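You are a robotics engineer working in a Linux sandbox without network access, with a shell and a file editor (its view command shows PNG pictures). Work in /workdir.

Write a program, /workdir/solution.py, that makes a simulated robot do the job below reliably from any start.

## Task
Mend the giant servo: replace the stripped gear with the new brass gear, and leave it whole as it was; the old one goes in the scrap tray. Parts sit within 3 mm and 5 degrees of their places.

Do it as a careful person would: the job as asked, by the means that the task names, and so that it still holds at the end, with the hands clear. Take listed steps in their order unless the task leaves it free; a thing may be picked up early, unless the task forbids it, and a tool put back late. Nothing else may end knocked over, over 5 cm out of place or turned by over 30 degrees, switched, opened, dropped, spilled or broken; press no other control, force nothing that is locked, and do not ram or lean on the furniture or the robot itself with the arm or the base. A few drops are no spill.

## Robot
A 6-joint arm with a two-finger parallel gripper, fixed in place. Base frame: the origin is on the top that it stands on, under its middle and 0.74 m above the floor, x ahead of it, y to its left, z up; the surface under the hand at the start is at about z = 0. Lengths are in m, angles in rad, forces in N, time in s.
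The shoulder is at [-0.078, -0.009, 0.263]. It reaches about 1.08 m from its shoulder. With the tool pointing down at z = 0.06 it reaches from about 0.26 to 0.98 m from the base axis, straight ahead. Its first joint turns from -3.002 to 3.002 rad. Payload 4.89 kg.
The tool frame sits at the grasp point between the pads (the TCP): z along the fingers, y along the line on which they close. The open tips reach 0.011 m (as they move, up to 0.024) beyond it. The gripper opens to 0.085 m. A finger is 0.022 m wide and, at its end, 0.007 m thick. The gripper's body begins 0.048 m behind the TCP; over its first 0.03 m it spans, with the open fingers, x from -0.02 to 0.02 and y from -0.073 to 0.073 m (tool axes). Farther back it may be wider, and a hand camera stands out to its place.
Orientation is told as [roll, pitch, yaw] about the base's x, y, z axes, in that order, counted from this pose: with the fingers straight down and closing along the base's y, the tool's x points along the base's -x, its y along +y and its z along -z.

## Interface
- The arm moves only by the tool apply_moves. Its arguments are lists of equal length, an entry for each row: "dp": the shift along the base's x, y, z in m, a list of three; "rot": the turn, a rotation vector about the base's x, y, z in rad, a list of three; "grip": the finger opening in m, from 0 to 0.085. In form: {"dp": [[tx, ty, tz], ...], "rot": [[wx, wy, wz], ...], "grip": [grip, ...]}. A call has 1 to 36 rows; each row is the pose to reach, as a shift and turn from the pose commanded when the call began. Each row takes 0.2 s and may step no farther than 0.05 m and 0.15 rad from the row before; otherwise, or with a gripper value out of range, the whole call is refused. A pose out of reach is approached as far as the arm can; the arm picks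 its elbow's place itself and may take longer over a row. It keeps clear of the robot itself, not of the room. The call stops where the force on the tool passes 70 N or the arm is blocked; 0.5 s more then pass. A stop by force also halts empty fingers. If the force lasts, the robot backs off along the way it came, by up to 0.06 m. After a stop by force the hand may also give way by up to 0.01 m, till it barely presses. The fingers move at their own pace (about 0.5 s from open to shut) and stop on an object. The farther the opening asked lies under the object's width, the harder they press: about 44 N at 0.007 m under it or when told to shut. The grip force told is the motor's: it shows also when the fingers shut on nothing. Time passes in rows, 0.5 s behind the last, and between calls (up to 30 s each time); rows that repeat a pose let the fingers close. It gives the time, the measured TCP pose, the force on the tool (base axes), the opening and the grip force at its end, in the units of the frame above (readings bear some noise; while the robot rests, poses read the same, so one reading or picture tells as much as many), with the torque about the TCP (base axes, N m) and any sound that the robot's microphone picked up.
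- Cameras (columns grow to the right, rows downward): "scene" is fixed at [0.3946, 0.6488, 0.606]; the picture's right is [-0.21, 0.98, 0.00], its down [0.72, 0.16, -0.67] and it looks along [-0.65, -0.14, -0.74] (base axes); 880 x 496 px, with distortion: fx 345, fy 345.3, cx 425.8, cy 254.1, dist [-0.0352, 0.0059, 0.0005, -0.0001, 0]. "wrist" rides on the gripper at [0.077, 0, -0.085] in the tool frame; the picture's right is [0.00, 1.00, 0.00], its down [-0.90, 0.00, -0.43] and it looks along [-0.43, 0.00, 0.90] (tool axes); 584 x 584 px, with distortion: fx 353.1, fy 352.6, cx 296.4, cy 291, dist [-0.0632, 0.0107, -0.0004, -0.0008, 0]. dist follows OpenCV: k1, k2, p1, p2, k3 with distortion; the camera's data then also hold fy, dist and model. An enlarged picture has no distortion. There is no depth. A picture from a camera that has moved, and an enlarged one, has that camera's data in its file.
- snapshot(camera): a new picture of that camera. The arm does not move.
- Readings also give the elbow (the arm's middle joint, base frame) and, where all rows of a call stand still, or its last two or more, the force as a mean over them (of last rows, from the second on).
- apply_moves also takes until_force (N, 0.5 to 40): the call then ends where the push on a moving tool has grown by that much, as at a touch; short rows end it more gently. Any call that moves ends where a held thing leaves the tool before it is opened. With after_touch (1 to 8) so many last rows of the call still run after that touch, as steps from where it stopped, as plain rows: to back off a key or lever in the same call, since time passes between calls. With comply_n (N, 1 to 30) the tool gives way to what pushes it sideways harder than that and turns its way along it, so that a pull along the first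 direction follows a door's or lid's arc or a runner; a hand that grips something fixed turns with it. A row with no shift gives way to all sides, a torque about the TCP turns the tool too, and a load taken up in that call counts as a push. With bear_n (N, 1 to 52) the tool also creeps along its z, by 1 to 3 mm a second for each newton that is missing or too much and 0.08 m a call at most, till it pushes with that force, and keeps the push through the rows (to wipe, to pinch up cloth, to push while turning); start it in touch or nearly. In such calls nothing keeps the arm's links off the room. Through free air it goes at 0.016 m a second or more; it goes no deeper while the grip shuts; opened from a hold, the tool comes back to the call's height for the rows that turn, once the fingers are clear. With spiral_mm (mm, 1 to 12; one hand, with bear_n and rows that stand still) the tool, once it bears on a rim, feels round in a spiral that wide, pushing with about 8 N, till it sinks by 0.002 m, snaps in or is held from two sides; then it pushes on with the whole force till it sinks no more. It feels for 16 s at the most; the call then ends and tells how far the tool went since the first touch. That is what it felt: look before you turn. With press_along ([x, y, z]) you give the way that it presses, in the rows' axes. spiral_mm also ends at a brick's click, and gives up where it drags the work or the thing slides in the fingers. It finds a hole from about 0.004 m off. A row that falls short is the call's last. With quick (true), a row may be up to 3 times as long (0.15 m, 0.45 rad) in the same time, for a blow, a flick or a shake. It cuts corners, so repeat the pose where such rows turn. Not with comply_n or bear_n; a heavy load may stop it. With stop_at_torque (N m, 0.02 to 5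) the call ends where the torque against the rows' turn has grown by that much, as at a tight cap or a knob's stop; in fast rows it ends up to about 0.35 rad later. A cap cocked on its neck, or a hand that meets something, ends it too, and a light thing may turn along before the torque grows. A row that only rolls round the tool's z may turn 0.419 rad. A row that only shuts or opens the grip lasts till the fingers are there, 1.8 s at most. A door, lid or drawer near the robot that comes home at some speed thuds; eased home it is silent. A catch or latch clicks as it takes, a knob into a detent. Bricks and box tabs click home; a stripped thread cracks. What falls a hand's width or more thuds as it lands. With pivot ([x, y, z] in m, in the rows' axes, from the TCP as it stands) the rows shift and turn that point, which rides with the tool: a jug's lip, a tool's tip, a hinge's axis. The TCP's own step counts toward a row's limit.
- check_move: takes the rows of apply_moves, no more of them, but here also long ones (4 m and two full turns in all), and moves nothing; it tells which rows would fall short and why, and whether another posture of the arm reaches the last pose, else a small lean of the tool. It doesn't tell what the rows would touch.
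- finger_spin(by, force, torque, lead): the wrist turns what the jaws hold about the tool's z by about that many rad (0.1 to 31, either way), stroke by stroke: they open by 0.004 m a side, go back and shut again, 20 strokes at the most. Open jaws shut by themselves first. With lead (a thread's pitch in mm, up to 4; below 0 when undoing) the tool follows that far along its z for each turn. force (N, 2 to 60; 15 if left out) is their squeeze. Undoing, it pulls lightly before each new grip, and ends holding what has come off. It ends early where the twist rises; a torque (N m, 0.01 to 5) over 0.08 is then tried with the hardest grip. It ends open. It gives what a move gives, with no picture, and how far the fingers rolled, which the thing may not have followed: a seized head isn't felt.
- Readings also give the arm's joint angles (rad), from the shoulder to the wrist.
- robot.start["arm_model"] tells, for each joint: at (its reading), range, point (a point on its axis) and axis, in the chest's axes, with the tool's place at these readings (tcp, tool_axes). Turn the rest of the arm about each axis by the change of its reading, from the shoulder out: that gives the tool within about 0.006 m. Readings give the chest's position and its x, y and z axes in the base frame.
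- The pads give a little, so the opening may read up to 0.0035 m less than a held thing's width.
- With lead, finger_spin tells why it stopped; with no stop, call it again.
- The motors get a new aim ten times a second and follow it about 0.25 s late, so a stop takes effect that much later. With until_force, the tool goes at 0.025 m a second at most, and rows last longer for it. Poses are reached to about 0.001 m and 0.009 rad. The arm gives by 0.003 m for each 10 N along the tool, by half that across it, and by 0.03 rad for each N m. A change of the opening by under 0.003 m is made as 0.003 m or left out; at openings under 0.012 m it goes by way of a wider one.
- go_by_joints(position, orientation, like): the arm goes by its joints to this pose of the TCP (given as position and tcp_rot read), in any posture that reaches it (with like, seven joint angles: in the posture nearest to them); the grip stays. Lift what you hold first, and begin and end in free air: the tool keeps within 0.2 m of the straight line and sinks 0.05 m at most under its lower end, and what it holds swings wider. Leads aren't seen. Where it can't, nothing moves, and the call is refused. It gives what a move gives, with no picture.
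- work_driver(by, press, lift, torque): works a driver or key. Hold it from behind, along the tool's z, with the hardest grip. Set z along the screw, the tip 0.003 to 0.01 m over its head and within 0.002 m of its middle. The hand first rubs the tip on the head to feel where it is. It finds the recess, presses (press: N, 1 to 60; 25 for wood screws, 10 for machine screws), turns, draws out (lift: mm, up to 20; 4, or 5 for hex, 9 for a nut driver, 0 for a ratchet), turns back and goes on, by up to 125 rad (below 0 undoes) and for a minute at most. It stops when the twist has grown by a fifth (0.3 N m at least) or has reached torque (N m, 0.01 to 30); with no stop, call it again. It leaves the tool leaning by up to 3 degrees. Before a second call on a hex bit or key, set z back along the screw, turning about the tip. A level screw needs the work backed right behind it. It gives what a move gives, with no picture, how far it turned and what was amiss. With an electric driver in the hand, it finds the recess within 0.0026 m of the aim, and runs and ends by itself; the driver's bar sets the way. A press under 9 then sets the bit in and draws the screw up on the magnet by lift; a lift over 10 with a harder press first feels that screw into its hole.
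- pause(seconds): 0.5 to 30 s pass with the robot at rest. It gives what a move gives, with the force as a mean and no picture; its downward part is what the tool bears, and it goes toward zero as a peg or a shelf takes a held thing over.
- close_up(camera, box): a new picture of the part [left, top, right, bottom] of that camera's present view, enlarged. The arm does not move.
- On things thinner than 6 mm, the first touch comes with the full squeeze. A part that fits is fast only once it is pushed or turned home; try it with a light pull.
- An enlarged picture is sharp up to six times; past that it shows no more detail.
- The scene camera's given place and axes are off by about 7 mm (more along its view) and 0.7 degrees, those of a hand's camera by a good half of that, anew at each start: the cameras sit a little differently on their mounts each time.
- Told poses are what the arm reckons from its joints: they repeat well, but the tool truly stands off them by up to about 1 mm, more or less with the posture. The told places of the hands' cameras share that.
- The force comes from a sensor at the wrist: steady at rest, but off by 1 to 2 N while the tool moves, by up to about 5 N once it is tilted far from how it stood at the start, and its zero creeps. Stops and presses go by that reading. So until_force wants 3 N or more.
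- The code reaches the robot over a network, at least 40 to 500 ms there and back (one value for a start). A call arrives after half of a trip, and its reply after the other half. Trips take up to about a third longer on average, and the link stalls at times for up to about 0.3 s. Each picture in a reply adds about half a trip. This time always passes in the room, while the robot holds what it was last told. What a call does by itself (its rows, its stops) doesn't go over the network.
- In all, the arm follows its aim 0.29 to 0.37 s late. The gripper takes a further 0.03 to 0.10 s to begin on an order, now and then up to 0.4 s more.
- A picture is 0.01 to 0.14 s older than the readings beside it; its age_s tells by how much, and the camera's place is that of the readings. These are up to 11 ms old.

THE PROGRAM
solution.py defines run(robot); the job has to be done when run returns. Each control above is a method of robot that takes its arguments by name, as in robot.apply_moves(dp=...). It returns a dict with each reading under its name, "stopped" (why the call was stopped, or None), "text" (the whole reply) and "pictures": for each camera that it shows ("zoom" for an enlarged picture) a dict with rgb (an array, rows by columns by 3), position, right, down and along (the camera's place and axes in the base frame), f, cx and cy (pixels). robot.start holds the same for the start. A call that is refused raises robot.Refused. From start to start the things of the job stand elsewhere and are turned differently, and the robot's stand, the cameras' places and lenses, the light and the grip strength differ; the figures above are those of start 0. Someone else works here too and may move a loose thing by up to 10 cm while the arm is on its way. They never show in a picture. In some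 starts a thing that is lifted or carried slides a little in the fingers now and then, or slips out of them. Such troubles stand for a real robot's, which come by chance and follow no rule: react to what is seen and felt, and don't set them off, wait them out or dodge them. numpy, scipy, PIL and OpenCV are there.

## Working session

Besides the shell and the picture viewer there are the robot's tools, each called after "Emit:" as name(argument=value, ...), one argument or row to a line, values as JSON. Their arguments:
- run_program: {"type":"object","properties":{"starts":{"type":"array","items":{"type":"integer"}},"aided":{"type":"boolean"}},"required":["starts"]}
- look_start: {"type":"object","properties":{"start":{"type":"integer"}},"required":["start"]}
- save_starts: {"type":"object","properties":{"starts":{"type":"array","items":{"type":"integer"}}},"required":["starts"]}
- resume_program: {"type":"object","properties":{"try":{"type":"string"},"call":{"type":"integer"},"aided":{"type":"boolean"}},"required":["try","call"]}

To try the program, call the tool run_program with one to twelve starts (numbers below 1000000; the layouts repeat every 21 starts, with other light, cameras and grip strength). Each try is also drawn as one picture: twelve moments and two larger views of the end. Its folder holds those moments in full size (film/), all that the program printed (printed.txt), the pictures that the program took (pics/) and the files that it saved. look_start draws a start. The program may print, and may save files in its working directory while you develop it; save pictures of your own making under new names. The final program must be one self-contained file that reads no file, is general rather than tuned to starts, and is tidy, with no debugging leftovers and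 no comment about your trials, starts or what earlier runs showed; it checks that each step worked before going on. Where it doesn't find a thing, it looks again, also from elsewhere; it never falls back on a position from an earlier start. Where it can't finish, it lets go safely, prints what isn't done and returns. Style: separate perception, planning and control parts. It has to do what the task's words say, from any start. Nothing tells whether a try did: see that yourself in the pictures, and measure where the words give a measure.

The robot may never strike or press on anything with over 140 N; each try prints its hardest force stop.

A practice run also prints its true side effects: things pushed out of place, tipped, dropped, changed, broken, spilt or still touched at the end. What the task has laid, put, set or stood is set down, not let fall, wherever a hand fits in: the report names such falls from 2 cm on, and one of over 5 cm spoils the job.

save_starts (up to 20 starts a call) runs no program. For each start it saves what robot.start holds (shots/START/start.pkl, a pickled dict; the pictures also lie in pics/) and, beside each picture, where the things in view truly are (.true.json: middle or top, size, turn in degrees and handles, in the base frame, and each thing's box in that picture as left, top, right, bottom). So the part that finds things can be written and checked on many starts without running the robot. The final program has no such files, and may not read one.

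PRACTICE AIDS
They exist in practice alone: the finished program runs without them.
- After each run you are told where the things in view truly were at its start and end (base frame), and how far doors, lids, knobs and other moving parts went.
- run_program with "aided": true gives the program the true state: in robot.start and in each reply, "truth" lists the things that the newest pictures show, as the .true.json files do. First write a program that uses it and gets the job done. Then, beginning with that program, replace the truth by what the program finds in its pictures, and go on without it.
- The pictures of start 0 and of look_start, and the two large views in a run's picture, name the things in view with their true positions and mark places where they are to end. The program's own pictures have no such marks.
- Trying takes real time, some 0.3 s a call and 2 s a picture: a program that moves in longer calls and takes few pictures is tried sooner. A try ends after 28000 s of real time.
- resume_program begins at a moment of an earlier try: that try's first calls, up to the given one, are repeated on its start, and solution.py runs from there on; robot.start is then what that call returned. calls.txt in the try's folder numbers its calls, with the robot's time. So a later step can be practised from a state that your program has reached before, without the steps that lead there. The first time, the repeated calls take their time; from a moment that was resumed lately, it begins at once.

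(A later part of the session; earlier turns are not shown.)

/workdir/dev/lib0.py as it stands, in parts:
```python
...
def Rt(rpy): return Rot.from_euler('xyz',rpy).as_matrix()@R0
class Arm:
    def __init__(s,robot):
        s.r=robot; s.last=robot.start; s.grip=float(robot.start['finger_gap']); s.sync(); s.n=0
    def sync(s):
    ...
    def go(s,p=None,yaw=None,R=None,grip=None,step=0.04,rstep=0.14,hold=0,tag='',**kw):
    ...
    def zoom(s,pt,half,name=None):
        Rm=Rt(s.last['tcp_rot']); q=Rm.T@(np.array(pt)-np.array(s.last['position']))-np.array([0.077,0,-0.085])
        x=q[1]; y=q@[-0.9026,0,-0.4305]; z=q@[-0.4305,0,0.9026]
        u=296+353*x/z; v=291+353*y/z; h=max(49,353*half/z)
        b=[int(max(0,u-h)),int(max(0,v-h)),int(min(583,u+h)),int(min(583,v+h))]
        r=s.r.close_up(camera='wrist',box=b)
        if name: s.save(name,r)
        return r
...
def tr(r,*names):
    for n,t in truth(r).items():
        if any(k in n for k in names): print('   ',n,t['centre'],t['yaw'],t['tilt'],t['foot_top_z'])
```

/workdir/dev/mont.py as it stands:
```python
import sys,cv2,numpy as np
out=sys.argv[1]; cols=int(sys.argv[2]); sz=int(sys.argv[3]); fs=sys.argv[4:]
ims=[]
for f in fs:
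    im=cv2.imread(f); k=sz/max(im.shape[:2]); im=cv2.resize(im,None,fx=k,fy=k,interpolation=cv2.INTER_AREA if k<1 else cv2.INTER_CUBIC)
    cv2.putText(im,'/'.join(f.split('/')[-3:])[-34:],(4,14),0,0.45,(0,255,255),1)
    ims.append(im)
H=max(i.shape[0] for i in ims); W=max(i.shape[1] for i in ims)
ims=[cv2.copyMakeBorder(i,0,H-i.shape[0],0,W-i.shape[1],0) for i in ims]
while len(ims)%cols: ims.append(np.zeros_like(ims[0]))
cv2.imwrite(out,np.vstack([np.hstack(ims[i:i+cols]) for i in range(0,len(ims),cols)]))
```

Emit:
resume_program(
  try="runs/004_start0",
  call=81,
  aided=true,
)

```text
start 0: the program ran to its end; ended at 202 s after 61 calls; force stops 0; side effects: none; picture: runs/005_start0/film.png
truly, at the start (base frame, m): new brass gear middle [0.311, 0.573, 0.006], turned -136.0 degrees; gear cover middle [0.257, 0.52, 0.063], turned 90.0 degrees; horn disc middle [0.257, 0.543, 0.081], turned 90.0 degrees; scrap tray top [0.269, 0.705, 0.004], turned 106.0 degrees; servo leaflet middle [-0.062, 0.534, 0.133], turned 102.0 degrees
truly, at the end (base frame, m): gear cover middle [0.257, 0.52, 0.064], turned 90.0 degrees; horn disc middle [0.257, 0.543, 0.082], turned 90.0 degrees; stripped gear middle [0.269, 0.704, 0.01], turned 90.0 degrees; scrap tray top [0.269, 0.705, 0.004], turned 106.0 degrees; scrap tray middle [0.269, 0.705, 0.011], turned 106.0 degrees; rover aerial middle [0.205, 0.827, 0.044], turned 90.0 degrees; servo leaflet middle [-0.062, 0.534, 0.133], turned 102.0 degrees; aerial block middle [0.205, 0.827, 0.007], turned 90.0 degrees; rover receiver middle [0.277, 0.833, 0.008], turned 80.0 degrees; rover wheel middle [0.26, 0.905, 0.032], turned -67.0 degrees; motor clamp middle [0.188, 0.931, 0.017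], turned 90.0 degrees; wheel rack middle [0.206, 0.931, 0.009], turned 90.0 degrees; thumb nut middle [0.138, 0.931, 0.012], turned 90.0 degrees; rover wheel middle [0.26, 0.957, 0.032], turned -67.0 degrees
w 4: the force on the tool  []
    output gear [0.257, 0.543, 0.067] 95.0 0 [0.052, 0.082]
    gear cover [0.257, 0.52, 0.064] 90.0 0 [0.053, 0.075]
 t 177.1 p [0.2571, 0.5205, 0.0833] rot [0.005, 0.002, 1.574] F [0.2, 0.5, 1.0] T [-0.07, 0.03, 0.04] gap 0.0601 0.1 stop  []
 t 178.4 p [0.2563, 0.5195, 0.1396] rot [0.005, 0.002, 1.574] F [0.8, -0.1, 0.5] T [-0.01, 0.13, 0.01] gap 0.0601 0.1 stop  []
 t 180.0 p [0.3064, 0.3986, 0.1395] rot [0.005, -0.002, 1.575] F [0.4, 0.5, 1.0] T [-0.1, 0.08, 0.01] gap 0.0499 0.0 stop  []
 t 185.4 p [0.3066, 0.3989, 0.0256] rot [0.005, 0.002, 1.574] F [0.3, 0.7, 1.4] T [-0.1, 0.04, 0.04] gap 0.0499 0.0 stop  []
 t 187.3 p [0.3066, 0.3989, 0.0257] rot [0.005, 0.002, 1.574] F [0.2, 0.6, 1.3] T [-0.08, 0.02, 0.05] gap 0.032 43.7 stop  []
 t 188.8 p [0.3066, 0.3984, 0.1397] rot [0.005, 0.002, 1.574] F [0.3, 0.2, -0.1] T [-0.07, 0.07, -0.01] gap 0.032 43.9 stop  []
 t 190.4 p [0.2564, 0.5434, 0.1396] rot [0.005, 0.002, 1.574] F [0.6, -0.4, 0.0] T [0.06, 0.09, 0.02] gap 0.032 43.4 stop  []
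 t 191.5 p [0.2567, 0.5429, 0.1146] rot [0.005, 0.002, 1.574] F [0.8, 0.6, 0.9] T [-0.12, 0.14, 0.02] gap 0.032 43.4 stop  []
ins t 194.1 p [0.257, 0.5429, 0.1017] rot [0.005, 0.003, 1.574] F [0.9, -0.3, 1.9] T [-0.04, 0.1, 0.01] gap 0.032 44.0 stop stopped in row 10: the force on the tool []
ins t 195.5 p [0.257, 0.5428, 0.1017] rot [0.005, 0.003, 1.574] F [0.6, -0.2, 2.3] T [-0.06, 0.01, 0.02] gap 0.032 43.3 stop stopped in row 3: the force on the tool  []
ins t 197.0 p [0.2569, 0.5428, 0.1017] rot [0.005, 0.002, 1.574] F [0.6, -0.5, 2.0] T [0.0, 0.0, 0.02] gap 0.032 44.0 stop stopped in row 3: the force on the tool  []
ins t 198.6 p [0.2571, 0.5429, 0.1016] rot [0.005, 0.003, 1.574] F [0.8, -0.8, 2.2] T [0.01, 0.06, 0.02] gap 0.032 43.7 stop stopped in row 3: the force on the tool  []
    gear cover [0.257, 0.52, 0.064] 90.0 0 [0.053, 0.075]
    horn disc [0.257, 0.544, 0.082] 90.0 1 [0.076, 0.088]
 t 200.1 p [0.2565, 0.543, 0.1014] rot [0.005, 0.003, 1.574] F [0.5, 0.2, 0.8] T [-0.03, 0.06, 0.01] gap 0.0499 0.0 stop  []
 t 201.3 p [0.2564, 0.5427, 0.1498] rot [0.005, 0.002, 1.574] F [0.4, 0.2, 0.4] T [-0.05, 0.06, 0.01] gap 0.0499 0.2 stop  []
    new brass gear [0.257, 0.525, 0.063] 134.0 0 [0.056, 0.069]
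    output gear [0.257, 0.543, 0.067] 95.0 0 [0.052, 0.082]
    gear cover [0.257, 0.52, 0.064] 90.0 0 [0.053, 0.075]
    horn disc [0.257, 0.543, 0.082] 90.0 0 [0.076, 0.087]
    stripped gear [0.269, 0.704, 0.01] 90.0 0 [0.004, 0.017]
```

```bash
cd /workdir; cut -c1-220 runs/005_start0/printed.txt | grep -v "^ t .*stop  \[\]"; python3 dev/mont.py pics/a.png 3 400 runs/005_start0/x[0-8]_zoom.png
```

```text
    new brass gear [0.311, 0.574, 0.006] -136.0 1 [0.0, 0.013]
    new brass gear [0.257, 0.525, 0.08] 134.0 1 [0.074, 0.087]
ins t 128.4 p [0.2568, 0.5254, 0.087] rot [-0.002, 0.002, 1.571] F [0.3, -0.4, 1.7] T [0.02, 0.05, 0.05] gap 0.0097 43.7 stop stopped in row 11: the force on the tool []
    new brass gear [0.257, 0.525, 0.063] 134.0 1 [0.056, 0.069]
ins t 130.0 p [0.2568, 0.5253, 0.087] rot [-0.002, 0.002, 1.571] F [0.6, -0.2, 1.4] T [-0.02, 0.07, 0.04] gap 0.0097 44.2 stop stopped in row 2: the force on the tool  []
    new brass gear [0.257, 0.525, 0.063] 134.0 1 [0.056, 0.069]
ins t 131.6 p [0.2568, 0.5252, 0.087] rot [-0.002, 0.002, 1.571] F [0.5, -0.4, 1.5] T [0.0, 0.04, 0.03] gap 0.0097 44.0 stop stopped in row 2: the force on the tool  []
    new brass gear [0.257, 0.525, 0.063] 134.0 1 [0.056, 0.069]
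    new brass gear [0.257, 0.525, 0.063] 134.0 0 [0.056, 0.069]
ins t 148.3 p [0.2568, 0.5425, 0.0869] rot [-0.004, -0.003, 1.658] F [0.5, 0.7, 1.4] T [-0.1, 0.05, 0.05] gap 0.0254 43.9 stop stopped in row 9: the force on the tool  []
    new brass gear [0.257, 0.525, 0.063] 134.0 0 [0.056, 0.069]
    output gear [0.257, 0.543, 0.067] 95.0 0 [0.052, 0.082]
ins t 149.8 p [0.2568, 0.5426, 0.0869] rot [-0.004, -0.003, 1.658] F [0.8, 0.5, 1.4] T [-0.07, 0.12, 0.05] gap 0.0254 43.6 stop stopped in row 2: the force on the tool  []
    new brass gear [0.257, 0.525, 0.063] 134.0 0 [0.056, 0.069]
    output gear [0.257, 0.543, 0.067] 95.0 0 [0.052, 0.082]
ins t 151.4 p [0.2568, 0.5426, 0.0869] rot [-0.004, -0.003, 1.658] F [0.8, 0.4, 1.7] T [-0.06, 0.11, 0.04] gap 0.0254 44.6 stop stopped in row 2: the force on the tool  []
    new brass gear [0.257, 0.525, 0.063] 134.0 0 [0.056, 0.069]
    output gear [0.257, 0.543, 0.067] 95.0 0 [0.052, 0.082]
    new brass gear [0.257, 0.525, 0.063] 134.0 0 [0.056, 0.069]
    output gear [0.257, 0.543, 0.067] 95.0 0 [0.052, 0.082]
ins t 171.4 p [0.2569, 0.5204, 0.0834] rot [0.005, 0.002, 1.574] F [0.0, 0.6, 1.9] T [-0.06, -0.01, 0.03] gap 0.0378 43.0 stop stopped in row 19: the force on the tool []
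ins t 172.7 p [0.257, 0.5204, 0.0834] rot [0.005, 0.002, 1.574] F [0.1, 0.7, 1.8] T [-0.07, 0.02, 0.04] gap 0.0378 43.7 stop stopped in row 3: the force on the tool  []
ins t 174.1 p [0.257, 0.5204, 0.0834] rot [0.005, 0.002, 1.574] F [0.4, 0.8, 2.1] T [-0.07, 0.04, 0.04] gap 0.0378 43.0 stop stopped in row 4: the force on the tool  []
ins t 175.5 p [0.2571, 0.5205, 0.0834] rot [0.005, 0.002, 1.574] F [0.4, 0.4, 2.1] T [-0.05, 0.06, 0.03] gap 0.0378 43.3 stop stopped in row 4: the force on the tool  []
    output gear [0.257, 0.543, 0.067] 95.0 0 [0.052, 0.082]
    gear cover [0.257, 0.52, 0.064] 90.0 0 [0.053, 0.075]
ins t 194.1 p [0.257, 0.5429, 0.1017] rot [0.005, 0.003, 1.574] F [0.9, -0.3, 1.9] T [-0.04, 0.1, 0.01] gap 0.032 44.0 stop stopped in row 10: the force on the tool []
ins t 195.5 p [0.257, 0.5428, 0.1017] rot [0.005, 0.003, 1.574] F [0.6, -0.2, 2.3] T [-0.06, 0.01, 0.02] gap 0.032 43.3 stop stopped in row 3: the force on the tool  []
ins t 197.0 p [0.2569, 0.5428, 0.1017] rot [0.005, 0.002, 1.574] F [0.6, -0.5, 2.0] T [0.0, 0.0, 0.02] gap 0.032 44.0 stop stopped in row 3: the force on the tool  []
ins t 198.6 p [0.2571, 0.5429, 0.1016] rot [0.005, 0.003, 1.574] F [0.8, -0.8, 2.2] T [0.01, 0.06, 0.02] gap 0.032 43.7 stop stopped in row 3: the force on the tool  []
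    gear cover [0.257, 0.52, 0.064] 90.0 0 [0.053, 0.075]
    horn disc [0.257, 0.544, 0.082] 90.0 1 [0.076, 0.088]
    new brass gear [0.257, 0.525, 0.063] 134.0 0 [0.056, 0.069]
    output gear [0.257, 0.543, 0.067] 95.0 0 [0.052, 0.082]
    gear cover [0.257, 0.52, 0.064] 90.0 0 [0.053, 0.075]
    horn disc [0.257, 0.543, 0.082] 90.0 0 [0.076, 0.087]
    stripped gear [0.269, 0.704, 0.01] 90.0 0 [0.004, 0.017]
```

View /workdir/pics/a.png

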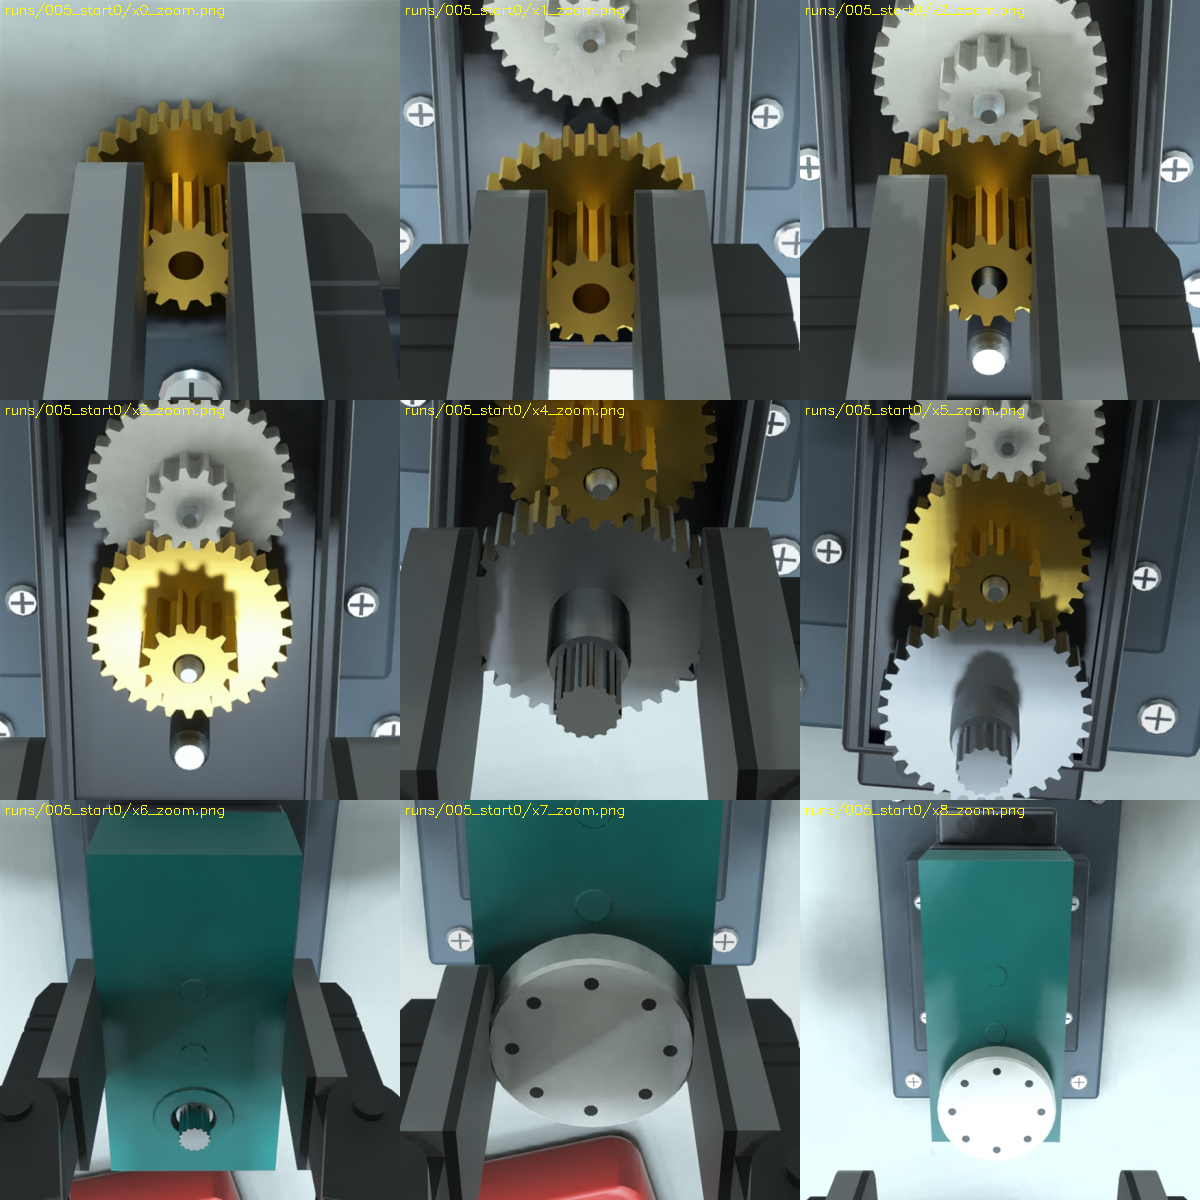

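```bash
cd /workdir; grep -n "175.5\|121\.\|124\.\|125\." runs/005_start0/calls.txt; cat > dev/e4.py <<'EOF'
def run(robot):
    a=Arm(robot); a.grip=0
    c=np.array([0.257,0.52]); yaw=np.pi/2; z0=0
    ex=np.array([np.cos(yaw),np.sin(yaw),0]); ey=np.array([-ex[1],ex[0],0]); ez=np.array([0,0,1.])
    S=lambda x,y,z: np.array([c[0],c[1],z0])+x*ex+y*ey+z*ez
    for i in range(10):
        r=a.go(a.p+[0,0,-0.001],tag='ins',hold=1)
        if r['force'][2]>25: break
    print(r['text'])
    tr(a.zoom(S(0,0,0.068),0.04,'x6'),'output','cover')
    a.go(a.p+[0,0,0.001*(i-1)],tag='back')
    a.go(grip=0.06)
    a.go(S(0,0,0.14))
    a.go([0.307,0.399,0.14],grip=0.05)
    a.go([0.307,0.399,0.026],until_force=4)
    a.go(grip=0.0)
    a.go([0.307,0.399,0.14])
    a.go(S(0.023,0,0.14),yaw=yaw+0.2)
    a.go(S(0.023,0,0.115))
    a.go(S(0.023,0,0.096),until_force=4,step=0.002,tag='ins')
    for i in range(10):
        r=a.go(a.p+[0,0,-0.001],tag='ins',hold=1)
        if r['force'][2]>20: break
    tr(a.zoom(S(0.023,0,0.08),0.03,'x7'),'horn','cover')
    a.go(a.p+[0,0,0.001*(i)],tag='back')
    for i in range(4):
        r=a.go(a.p+[0,0,0.001],tag='pull',hold=1)
    a.go(S(0.023,0,0.096),until_force=14,step=0.002,tag='ins')
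    a.go(grip=0.05)
    a.go(S(0.023,0,0.15))
    tr(a.zoom(S(0.0,0,0.08),0.05,'x8'),'horn','cover','gear')
EOF
cat dev/lib0.py dev/e4.py > solution.py
```

```text
89:89 124.1 s apply_moves
90:90 125.1 s apply_moves
91:91 125.3 s close_up
125:125 175.5 s apply_moves
```

Emit:
resume_program(
  try="runs/005_start0",
  call=125,
  aided=true,
)

```text
start 0: the program ran to its end; ended at 230 s after 40 calls; force stops 0; side effects: none; picture: runs/006_start0/film.png
truly, at the start (base frame, m): new brass gear middle [0.311, 0.573, 0.006], turned -136.0 degrees; gear cover middle [0.257, 0.52, 0.063], turned 90.0 degrees; horn disc middle [0.257, 0.543, 0.081], turned 90.0 degrees; scrap tray top [0.269, 0.705, 0.004], turned 106.0 degrees; servo leaflet middle [-0.062, 0.534, 0.133], turned 102.0 degrees
truly, at the end (base frame, m): gear cover middle [0.257, 0.52, 0.063], turned 90.0 degrees; horn disc middle [0.257, 0.543, 0.081], turned 101.0 degrees; stripped gear middle [0.269, 0.704, 0.01], turned 90.0 degrees; scrap tray top [0.269, 0.705, 0.004], turned 106.0 degrees; scrap tray middle [0.269, 0.705, 0.011], turned 106.0 degrees; rover aerial middle [0.205, 0.827, 0.044], turned 90.0 degrees; servo leaflet middle [-0.062, 0.534, 0.133], turned 102.0 degrees; aerial block middle [0.205, 0.827, 0.007], turned 90.0 degrees; rover receiver middle [0.277, 0.833, 0.008], turned 80.0 degrees; rover wheel middle [0.26, 0.905, 0.032], turned -67.0 degrees; motor clamp middle [0.188, 0.931, 0.017], turned 90.0 degrees; wheel rack middle [0.206, 0.931, 0.009], turned 90.0 degrees; thumb nut middle [0.138, 0.931, 0.012], turned 90.0 degrees; rover wheel middle [0.26, 0.957, 0.032], turned -67.0 degrees
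] T [-0.01, 0.01, 0.01] gap 0.032 43.4 stop  []
ins t 210.2 p [0.2571, 0.5428, 0.1019] rot [0.0, 0.0, 1.77] F [-0.4, -1.0, 6.1] T [-0.06, -0.04, 0.01] gap 0.032 43.2 stop  []
ins t 211.4 p [0.2573, 0.5429, 0.1019] rot [0.0, 0.0, 1.77] F [-0.8, -1.7, 8.4] T [-0.07, 0.01, 0.01] gap 0.032 44.0 stop  []
ins t 212.6 p [0.2571, 0.5429, 0.1018] rot [-0.002, 0.0, 1.77] F [0.8, -1.8, 10.3] T [-0.08, -0.01, 0.02] gap 0.032 43.6 stop  []
ins t 213.9 p [0.2574, 0.5431, 0.1018] rot [0.0, 0.0, 1.77] F [-1.1, -2.8, 13.4] T [-0.1, 0.01, 0.01] gap 0.032 44.2 stop  []
ins t 215.2 p [0.2573, 0.5432, 0.1017] rot [-0.002, 0.0, 1.77] F [0.2, -2.6, 15.3] T [-0.15, 0.01, 0.02] gap 0.032 44.2 stop  []
ins t 216.4 p [0.2572, 0.5429, 0.1008] rot [-0.002, 0.004, 1.77] F [0.3, -4.5, 16.1] T [-0.15, 0.0, 0.03] gap 0.032 43.6 stop  []
ins t 217.6 p [0.2572, 0.5429, 0.1008] rot [-0.003, 0.002, 1.77] F [0.1, -4.0, 18.0] T [-0.13, 0.0, 0.02] gap 0.032 44.0 stop  []
ins t 218.9 p [0.2572, 0.5429, 0.1007] rot [-0.002, 0.002, 1.77] F [0.0, -4.3, 20.2] T [-0.15, 0.06, 0.02] gap 0.032 43.9 stop  []
    gear cover [0.257, 0.52, 0.063] 90.0 0 [0.052, 0.074]
    horn disc [0.257, 0.544, 0.081] 101.0 1 [0.075, 0.086]
back t 220.2 p [0.2567, 0.5426, 0.1009] rot [-0.002, 0.002, 1.77] F [2.3, 0.2, 1.7] T [-0.11, -0.05, 0.03] gap 0.032 43.7 stop  []
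pull t 221.4 p [0.2568, 0.5423, 0.1017] rot [0.0, 0.0, 1.77] F [0.9, 0.4, 0.5] T [-0.13, -0.01, 0.03] gap 0.032 43.5 stop  []
pull t 222.7 p [0.2568, 0.5426, 0.1028] rot [0.0, 0.0, 1.77] F [0.6, -0.1, 0.6] T [-0.02, 0.04, 0.04] gap 0.032 43.7 stop  []
pull t 223.9 p [0.2569, 0.5426, 0.1037] rot [0.0, 0.0, 1.77] F [0.1, 0.3, 0.2] T [-0.07, 0.01, 0.02] gap 0.032 43.5 stop  []
pull t 225.1 p [0.257, 0.5424, 0.1046] rot [0.0, 0.0, 1.77] F [0.7, -0.2, 0.3] T [-0.01, 0.12, 0.02] gap 0.032 43.5 stop  []
ins t 227.0 p [0.2572, 0.5428, 0.1009] rot [0.002, 0.002, 1.77] F [-1.0, -3.2, 13.6] T [-0.17, 0.12, 0.03] gap 0.032 43.7 stop  []
 t 228.7 p [0.2572, 0.5426, 0.1009] rot [0.0, 0.0, 1.77] F [0.3, 0.1, 0.8] T [-0.01, 0.03, 0.01] gap 0.0495 0.0 stop  []
 t 229.9 p [0.2563, 0.5429, 0.15] rot [0.0, 0.0, 1.77] F [0.3, 0.4, 0.0] T [-0.05, 0.04, 0.01] gap 0.0495 0.1 stop  []
    new brass gear [0.257, 0.525, 0.063] 134.0 0 [0.056, 0.069]
    output gear [0.257, 0.543, 0.067] 95.0 0 [0.052, 0.082]
    gear cover [0.257, 0.52, 0.063] 90.0 0 [0.052, 0.074]
    horn disc [0.257, 0.543, 0.081] 101.0 0 [0.075, 0.086]
    stripped gear [0.269, 0.704, 0.01] 90.0 0 [0.004, 0.017]
```

```bash
cd /workdir; cut -c1-220 runs/006_start0/printed.txt | grep -v "^ t .*stop  \[\]" | head -40
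```

```text
ins t 176.8 p [0.2571, 0.5203, 0.0832] rot [0.005, 0.002, 1.574] F [0.1, -0.2, 3.9] T [-0.06, 0.08, 0.03] gap 0.0378 43.4 stop  []
ins t 178.0 p [0.2572, 0.5203, 0.0831] rot [0.005, 0.002, 1.574] F [-0.5, -0.4, 6.6] T [-0.13, 0.02, 0.03] gap 0.0378 43.4 stop  []
ins t 179.2 p [0.2572, 0.5204, 0.0831] rot [0.005, 0.002, 1.574] F [-0.7, -1.5, 9.3] T [-0.09, 0.07, 0.03] gap 0.0378 43.1 stop  []
ins t 180.5 p [0.2573, 0.5204, 0.0831] rot [0.005, 0.002, 1.574] F [-1.2, -2.1, 11.7] T [-0.13, 0.09, 0.03] gap 0.0378 43.7 stop  []
ins t 181.8 p [0.2572, 0.5204, 0.083] rot [0.005, 0.002, 1.574] F [1.0, -2.1, 13.6] T [-0.14, 0.09, 0.03] gap 0.0378 43.9 stop  []
ins t 183.0 p [0.2573, 0.5205, 0.083] rot [0.005, 0.002, 1.574] F [-1.9, -3.4, 16.8] T [-0.15, 0.11, 0.03] gap 0.0378 43.7 stop  []
ins t 184.2 p [0.2573, 0.5205, 0.083] rot [0.005, 0.002, 1.574] F [0.0, -3.4, 18.9] T [-0.19, 0.09, 0.03] gap 0.0378 44.1 stop  []
ins t 185.5 p [0.2572, 0.5205, 0.0829] rot [0.004, 0.002, 1.574] F [0.0, -3.8, 21.1] T [-0.21, 0.12, 0.03] gap 0.0378 43.9 stop  []
ins t 186.7 p [0.2572, 0.5206, 0.0828] rot [0.004, 0.004, 1.574] F [-0.7, -4.8, 23.6] T [-0.2, 0.08, 0.03] gap 0.0378 44.1 stop  []
ins t 187.9 p [0.2571, 0.5201, 0.0824] rot [0.005, 0.003, 1.573] F [-2.7, -7.8, 24.9] T [-0.21, 0.26, 0.01] gap 0.0378 44.0 stop  []
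time_s: 187.9
position: [0.2571, 0.5201, 0.0824]
tcp_rot: [0.005, 0.003, 1.573]
force: [-2.7, -7.8, 24.9]
torque: [-0.21, 0.26, 0.01]
finger_gap: 0.0378
grip_force: 44.0
joint angles: [0.963, 0.499, 0.0, 1.99, 2.482, 1.569, -0.609]
elbow: [0.1699, 0.171, 0.636]
joints allow a turn about the tool's z of: [3.665, -2.443]
chest position: [-0.0002, -0.0001, 0.2631]
chest axes: [[1.0, 0.0, 0.0002], [0.0, 1.0, 0.0004], [-0.0002, -0.0004, 1.0]]
heard: snap
    output gear [0.257, 0.543, 0.067] 95.0 0 [0.052, 0.082]
    gear cover [0.257, 0.52, 0.063] 90.0 0 [0.052, 0.074]
back t 189.3 p [0.2571, 0.52, 0.0824] rot [0.005, 0.003, 1.573] F [0.6, -0.2, 3.8] T [-0.07, 0.16, 0.01] gap 0.0378 43.4 stop  []
ins t 207.5 p [0.2571, 0.5428, 0.1021] rot [0.0, 0.002, 1.77] F [-0.1, -0.8, 1.5] T [0.0, -0.03, 0.01] gap 0.032 43.7 stop stopped in row 9: the force on the tool  []
ins t 208.9 p [0.2572, 0.5428, 0.102] rot [0.0, 0.002, 1.77] F [0.0, -1.0, 3.5] T [-0.01, 0.01, 0.01] gap 0.032 43.4 stop  []
ins t 210.2 p [0.2571, 0.5428, 0.1019] rot [0.0, 0.0, 1.77] F [-0.4, -1.0, 6.1] T [-0.06, -0.04, 0.01] gap 0.032 43.2 stop  []
ins t 211.4 p [0.2573, 0.5429, 0.1019] rot [0.0, 0.0, 1.77] F [-0.8, -1.7, 8.4] T [-0.07, 0.01, 0.01] gap 0.032 44.0 stop  []
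ins t 212.6 p [0.2571, 0.5429, 0.1018] rot [-0.002, 0.0, 1.77] F [0.8, -1.8, 10.3] T [-0.08, -0.01, 0.02] gap 0.032 43.6 stop  []
ins t 213.9 p [0.2574, 0.5431, 0.1018] rot [0.0, 0.0, 1.77] F [-1.1, -2.8, 13.4] T [-0.1, 0.01, 0.01] gap 0.032 44.2 stop  []
ins t 215.2 p [0.2573, 0.5432, 0.1017] rot [-0.002, 0.0, 1.77] F [0.2, -2.6, 15.3] T [-0.15, 0.01, 0.02] gap 0.032 44.2 stop  []
ins t 216.4 p [0.2572, 0.5429, 0.1008] rot [-0.002, 0.004, 1.77] F [0.3, -4.5, 16.1] T [-0.15, 0.0, 0.03] gap 0.032 43.6 stop  []
ins t 217.6 p [0.2572, 0.5429, 0.1008] rot [-0.003, 0.002, 1.77] F [0.1, -4.0, 18.0] T [-0.13, 0.0, 0.02] gap 0.032 44.0 stop  []
ins t 218.9 p [0.2572, 0.5429, 0.1007] rot [-0.002, 0.002, 1.77] F [0.0, -4.3, 20.2] T [-0.15, 0.06, 0.02] gap 0.032 43.9 stop  []
    gear cover [0.257, 0.52, 0.063] 90.0 0 [0.052, 0.074]
    horn disc [0.257, 0.544, 0.081] 101.0 1 [0.075, 0.086]
back t 220.2 p [0.2567, 0.5426, 0.1009] rot [-0.002, 0.002, 1.77] F [2.3, 0.2, 1.7] T [-0.11, -0.05, 0.03] gap 0.032 43.7 stop  []
pull t 221.4 p [0.2568, 0.5423, 0.1017] rot [0.0, 0.0, 1.77] F [0.9, 0.4, 0.5] T [-0.13, -0.01, 0.03] gap 0.032 43.5 stop  []
```

```bash
cd /workdir; cat > dev/e5.py <<'EOF'
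def run(robot):
    a=Arm(robot); a.log=lambda tag='': None
    T={}
    def upd(r):
        for t in r.get('truth',[]):
            if 'centre' not in t and t['name'] in T and 'centre' in T[t['name']]: t=dict(T[t['name']],centre=[t['top'][0],t['top'][1],t['top'][2]+0.007],yaw=t['yaw'])
            if 'centre' not in t: t=dict(t,centre=[t['top'][0],t['top'][1],t['top'][2]+0.007])
            o=T.get(t['name'])
            if o and t['name']!=held[0] and t['name']!='rover wheel' and t['name']!='rover motor' and np.linalg.norm(np.array(o['centre'])-t['centre'])>0.003: print('MOVED',r['time_s'],t['name'],o['centre'],o['yaw'],'->',t['centre'],t['yaw'],t.get('tilt'),'tcp',r['position'])
            T[t['name']]=t
    held=[None]; cnt=[0]; rel=[None]
    upd(robot.start)
    c=np.array(T['gear cover']['centre']); yaw=np.radians(T['gear cover']['yaw']); z0=T['gear cover']['foot_top_z'][0]-0.052
    ex=np.array([np.cos(yaw),np.sin(yaw),0]); ey=np.array([-ex[1],ex[0],0]); ez=np.array([0,0,1.])
    S=lambda x,y,z: np.array([c[0],c[1],z0])+x*ex+y*ey+z*ez
    loc=lambda p: np.array([(np.array(p)-c)@ex,(np.array(p)-c)@ey])
    class Lost(Exception): pass
    def go(*x,**k):
        r=a.go(*x,**k); upd(r)
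        for l in r['text'].split('\n'):
            if l.startswith('heard') or (l.startswith('stopped') and 'as was asked' not in l): print('  ',r['time_s'],l)
        if held[0] and rel[0] is not None:
            t=T[held[0]]; d=Rt(r['tcp_rot']).T@(np.array(t['centre'])-r['position'])
            if np.abs(d-rel[0][0]).max()>0.0014 or abs(t['tilt']-rel[0][1])>1: print('SLID',r['time_s'],held[0],np.round(rel[0][0]*1e3,1),np.round(d*1e3,1),'tilt',t['tilt'],'yaw',t['yaw'],'gap',r['finger_gap'],'tcp',r['position'],t['centre']); rel[0]=(d,t['tilt'])
            if r['finger_gap']<0.004 or np.linalg.norm(d)>0.05:
                upd(robot.pause(seconds=2)); shot('lost'); print('LOST',T[held[0]]); raise Lost()
        return r
    def shot(name,pt=None,half=None):
        cnt[0]+=1
        r=robot.snapshot(camera='wrist') if pt is None else a.zoom(pt,half)
        r=dict(r); r['arm']={k:v for k,v in a.last.items() if k not in('pictures','text')}
        pickle.dump(r,open(f'{cnt[0]:02d}_{name}.pkl','wb')); upd(r)
    def over(p,y,grip=None,z=0.135): 
        go([a.p[0],a.p[1],max(a.p[2],z0+z)]); go([p[0],p[1],z0+z],yaw=y,grip=grip)
    def pick(name,tip,width,half,y=None):
        for k in range(3):
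            t=T[name]; p=np.array(t['centre']); yy=yaw if y is None else y()
            over(p,yy,width+0.016)
            go([p[0],p[1],t['foot_top_z'][1]+0.024+0.02])
            shot('pre_'+name.replace(' ','_'),p,half)
            if np.linalg.norm(T[name]['centre']-p)>0.002: continue
            go([p[0],p[1],t['foot_top_z'][0]+tip+0.024],until_force=4)
            r=go(grip=max(0,width-0.012))
            if abs(r['finger_gap']-width)<0.002: break
            print('MISSED',name,r['finger_gap']); go(grip=width+0.016)
        held[0]=name; t=T[name]; rel[0]=(Rt(r['tcp_rot']).T@(np.array(t['centre'])-r['position']),t['tilt'])
        go(a.p+[0,0,0.008],step=0.002); go([a.p[0],a.p[1],z0+0.135]); shot('held_'+name.replace(' ','_'),a.p-[0,0,0.018],half)
        return tip+0.024
    def release(width):
        rel[0]=None; go(grip=width+0.016); held[0]=None
    def put(p,h,width):
        over(p,yaw); go([p[0],p[1],p[2]+h+0.008]); go([p[0],p[1],p[2]+h-0.003],until_force=3,step=0.002); release(width)
    def insert(name,x,z,h,width,rise,push,half):
        p=S(x,0,z); over(p,yaw); go(p+[0,0,h+rise]); shot('ins_'+name.replace(' ','_'),a.p-[0,0,0.03],half)
        d=S(x,0,0)-T[name]['centre']; d[2]=0
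        if np.linalg.norm(d)>0.0012: p=p+d; go(a.p+d)
        r=go(p+[0,0,h-0.003],until_force=4,step=0.002)
        if push: r=go(a.p-[0,0,0.014],until_force=push,step=0.002); go(p+[0,0,h])
        print('  ins',name,round(r['position'][2]-p[2]-h,4),r['force'])
        release(width); go(a.p+[0,0,0.035]); shot('done_'+name.replace(' ','_'),S(x,0,0.065),half)
    go([a.p[0],a.p[1],max(a.p[2],z0+0.38)])
    go(S(-0.02,0,0.38),yaw=yaw); shot('over'); shot('overz',S(0.03,0,0),0.22)
    go(S(0,0,0.16)); shot('cal0',S(0,0,0.05),0.075); shot('fing',a.p-[0,0,0.02],0.06)
    go(S(0,0,0.15),yaw=yaw-1.2); shot('cal1',S(0,0,0.05),0.075)
    go(S(0,0,0.15),yaw=yaw+1.2); shot('cal2',S(0,0,0.05),0.075)
    go(S(-0.02,0,0.15),R=Rt([0,0.4,yaw])); shot('cal3',S(0,0,0.05),0.075)
    go(S(0,0,0.15),yaw=yaw)
    spots=[(-0.11,0.0),(-0.12,-0.08),(-0.02,-0.11),(-0.12,0.07),(-0.17,-0.03),(0.06,-0.12),(-0.19,0.05)]
    def spot(r):
        for s in spots:
            if np.linalg.norm(loc(T['new brass gear']['centre'])-s)>r+0.035 and np.linalg.norm(loc(T['scrap tray']['centre'])-s)>r+0.08:
                spots.remove(s); return S(s[0],s[1],0)
    def gy():
        l=loc(T['new brass gear']['centre'])
        return yaw if abs(l[1])>0.075 or abs(l[0])>0.08 else yaw-np.sign(l[1])*np.pi/2
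    try:
        h=pick('horn disc',0.003,0.032,0.03); put(spot(0.02),h,0.032)
        h=pick('gear cover',0.007,0.038,0.06); put(spot(0.04),h,0.038)
        h=pick('output gear',0.011,0.0254,0.028); put(spot(0.02),h,0.0254)
        h=pick('stripped gear',0.006,0.0097,0.025)
        over(T['scrap tray']['centre'],yaw); shot('tray',T['scrap tray']['centre'],0.08)
        put(np.array(T['scrap tray']['centre'])-[0,0,0.007],h,0.0097)
        h=pick('new brass gear',0.006,0.0097,0.025,gy); insert('new brass gear',0.005,0.056,h,0.0097,0.02,0,0.035)
        h=pick('output gear',0.011,0.0254,0.028); insert('output gear',0.023,0.052,h,0.0254,0.02,0,0.035)
        h=pick('gear cover',0.007,0.038,0.06); insert('gear cover',0,0.052,h,0.038,0.036,30,0.065)
        h=pick('horn disc',0.003,0.032,0.03); insert('horn disc',0.023,0.075,h,0.032,0.015,20,0.04)
        print('END',[(n,T[n]['centre'],T[n]['yaw'],T[n]['tilt']) for n in T if 'gear' in n or 'horn' in n])
    except Lost: pass
EOF
cat dev/lib0.py dev/e5.py > solution.py
```

```text
(no output)
```

Emit:
run_program(
  starts=[1,2,5],
  aided=true,
)

```text
start 1: the program crashed; ended at 0 s after 1 calls; force stops 0; side effects: none; picture: runs/007_start1/film.png
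truly, at the start (base frame, m): new brass gear middle [0.505, -0.003, 0.006], turned 10.0 degrees; gear cover middle [0.52, -0.057, 0.063], turned 0.0 degrees; horn disc middle [0.543, -0.057, 0.081], turned 0.0 degrees; scrap tray top [0.651, 0.003, 0.004], turned -83.0 degrees; servo leaflet middle [0.51, 0.215, 0.133], turned -3.0 degrees
truly, at the end (base frame, m): new brass gear middle [0.505, -0.003, 0.006], turned 10.0 degrees; gear cover middle [0.52, -0.057, 0.063], turned 0.0 degrees; horn disc middle [0.543, -0.057, 0.081], turned 0.0 degrees; scrap tray top [0.651, 0.003, 0.004], turned -83.0 degrees; servo leaflet middle [0.51, 0.215, 0.133], turned -3.0 degrees
Traceback (most recent call last):
  File "solution.py", line 106, in run
    go([a.p[0],a.p[1],max(a.p[2],z0+0.38)])
    ~~^^^^^^^^^^^^^^^^^^^^^^^^^^^^^^^^^^^^^
  File "solution.py", line 64, in go
    r=a.go(*x,**k); upd(r)
  File "solution.py", line 24, in go
    s.last=s.r.apply_moves(dp=[(d*(f-f0)).tolist() for f in c],rot=[(w*(f-f0)).tolist() for f in c],grip=[s.grip]*len(c),**kw)
           ~~~~~~~~~~~~~~~^^^^^^^^^^^^^^^^^^^^^^^^^^^^^^^^^^^^^^^^^^^^^^^^^^^^^^^^^^^^^^^^^^^^^^^^^^^^^^^^^^^^^^^^^^^^^^^^^^^^
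Refused: 0.0851 is not a number from 0 to 0.085

start 2: the program crashed; ended at 0 s after 1 calls; force stops 0; side effects: none; picture: runs/007_start2/film.png
truly, at the start (base frame, m): new brass gear middle [0.777, -0.653, -0.054], turned 177.0 degrees; gear cover middle [0.693, -0.57, 0.003], turned -90.0 degrees; horn disc middle [0.693, -0.593, 0.021], turned -90.0 degrees; scrap tray top [0.595, -0.714, -0.056], turned -127.0 degrees
truly, at the end (base frame, m): new brass gear middle [0.777, -0.653, -0.054], turned 177.0 degrees; gear cover middle [0.693, -0.57, 0.003], turned -90.0 degrees; horn disc middle [0.693, -0.593, 0.021], turned -90.0 degrees; scrap tray top [0.595, -0.714, -0.056], turned -127.0 degrees
Traceback (most recent call last):
  File "solution.py", line 106, in run
    go([a.p[0],a.p[1],max(a.p[2],z0+0.38)])
    ~~^^^^^^^^^^^^^^^^^^^^^^^^^^^^^^^^^^^^^
  File "solution.py", line 64, in go
    r=a.go(*x,**k); upd(r)
  File "solution.py", line 24, in go
    s.last=s.r.apply_moves(dp=[(d*(f-f0)).tolist() for f in c],rot=[(w*(f-f0)).tolist() for f in c],grip=[s.grip]*len(c),**kw)
           ~~~~~~~~~~~~~~~^^^^^^^^^^^^^^^^^^^^^^^^^^^^^^^^^^^^^^^^^^^^^^^^^^^^^^^^^^^^^^^^^^^^^^^^^^^^^^^^^^^^^^^^^^^^^^^^^^^^
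Refused: 0.0853 is not a number from 0 to 0.085

start 5: the program ran to its end; ended at 112 s after 83 calls; force stops 0; side effects: none; picture: runs/007_start5/film.png
truly, at the start (base frame, m): new brass gear middle [0.593, -0.29, 0.006], turned -19.0 degrees; gear cover middle [0.52, -0.157, 0.063], turned 0.0 degrees; horn disc middle [0.543, -0.157, 0.081], turned 0.0 degrees; scrap tray top [0.634, -0.17, 0.004], turned -98.0 degrees; servo leaflet middle [0.587, 0.074, 0.133], turned 0.0 degrees; rover aerial middle [0.827, -0.105, 0.044], turned 0.0 degrees; scrap tray middle [0.634, -0.17, 0.011], turned -98.0 degrees; aerial block middle [0.827, -0.105, 0.007], turned 0.0 degrees
truly, at the end (base frame, m): new brass gear middle [0.593, -0.289, 0.006], turned -24.0 degrees; output gear middle [0.501, -0.267, 0.015], turned 0.0 degrees; gear cover middle [0.4, -0.237, 0.011], turned 0.0 degrees; horn disc middle [0.41, -0.157, 0.006], turned 0.0 degrees; stripped gear middle [0.634, -0.17, 0.01], turned 0.0 degrees; scrap tray top [0.634, -0.17, 0.004], turned -98.0 degrees; scrap tray middle [0.634, -0.17, 0.011], turned -98.0 degrees; rover receiver middle [0.833, -0.177, 0.008], turned -10.0 degrees; rover aerial middle [0.827, -0.105, 0.044], turned 0.0 degrees; aerial block middle [0.827, -0.105, 0.007], turned 0.0 degrees; rover wheel middle [0.905, -0.16, 0.032], turned -157.0 degrees; servo leaflet middle [0.587, 0.074, 0.133], turned 0.0 degrees; rover wheel middle [0.957, -0.16, 0.032], turned -157.0 degrees; wheel rack middle [0.931, -0.106, 0.009], turned 0.0 degrees; motor clamp middle [0.931, -0.088, 0.017], turned 0.0 degrees; thumb nut middle [0.931, -0.038, 0.012], turned 0.0 degrees
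   28.7 heard: pop
   48.1 heard: pop
   109.1 stopped in row 3: the held thing left the tool; the commanded pose is now the measured one
SLID 109.1 new brass gear [ 0.5 -0.2 23.9] [  0.8   1.  128.2] tilt 0 yaw -24.0 gap 0.0 tcp [0.5934, -0.2897, 0.1342] [0.593, -0.289, 0.006]
LOST {'name': 'new brass gear', 'centre': [0.593, -0.289, 0.006], 'size': [0.023, 0.023, 0.012], 'yaw': -24.0, 'tilt': 0, 'foot_top_z': [0.0, 0.013]}
```

```bash
cd /workdir; sed -i "s/s.grip=float(robot.start\['finger_gap'\])/s.grip=min(0.085,float(robot.start['finger_gap']))/" dev/lib0.py
python3 - <<'EOF'
s=open('/workdir/dev/e5.py').read()
i=s.index("    try:\n        h=pick")
s=s[:i]+'''    def scrap(h):
        over(T['scrap tray']['centre'],yaw); shot('tray',T['scrap tray']['centre'],0.08)
        put(np.array(T['scrap tray']['centre'])-[0,0,0.007],h,0.0097)
    steps=[lambda: put(spot(0.02),pick('horn disc',0.003,0.032,0.03),0.032),
      lambda: put(spot(0.04),pick('gear cover',0.007,0.038,0.06),0.038),
      lambda: put(spot(0.02),pick('output gear',0.011,0.0254,0.028),0.0254),
      lambda: scrap(pick('stripped gear',0.006,0.0097,0.025)),
      lambda: insert('new brass gear',0.005,0.056,pick('new brass gear',0.006,0.0097,0.025,gy),0.0097,0.02,0,0.035),
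      lambda: insert('output gear',0.023,0.052,pick('output gear',0.011,0.0254,0.028),0.0254,0.02,0,0.035),
      lambda: insert('gear cover',0,0.052,pick('gear cover',0.007,0.038,0.06),0.038,0.036,30,0.065),
      lambda: insert('horn disc',0.023,0.075,pick('horn disc',0.003,0.032,0.03),0.032,0.015,20,0.04)]
    for f in steps:
        for k in range(4):
            try: f(); break
            except Lost:
                n=held[0]; held[0]=None; rel[0]=None
                go([a.p[0],a.p[1],z0+0.2],grip=0.085); shot('lostwide'); shot('lostzoom',T[n]['centre'],0.04)
                if T[n]['tilt']>5: print('END tilted',T[n]); return
    print('END',[(n,T[n]['centre'],T[n]['yaw'],T[n]['tilt']) for n in T if 'gear' in n or 'horn' in n])
'''
s=s.replace("(0.06,-0.12),(-0.19,0.05)]","(0.06,-0.12),(-0.19,0.05),(-0.2,-0.1),(-0.25,0)]")
open('/workdir/dev/e5.py','w').write(s)
EOF
cat dev/lib0.py dev/e5.py > solution.py
```

```text
(no output)
```

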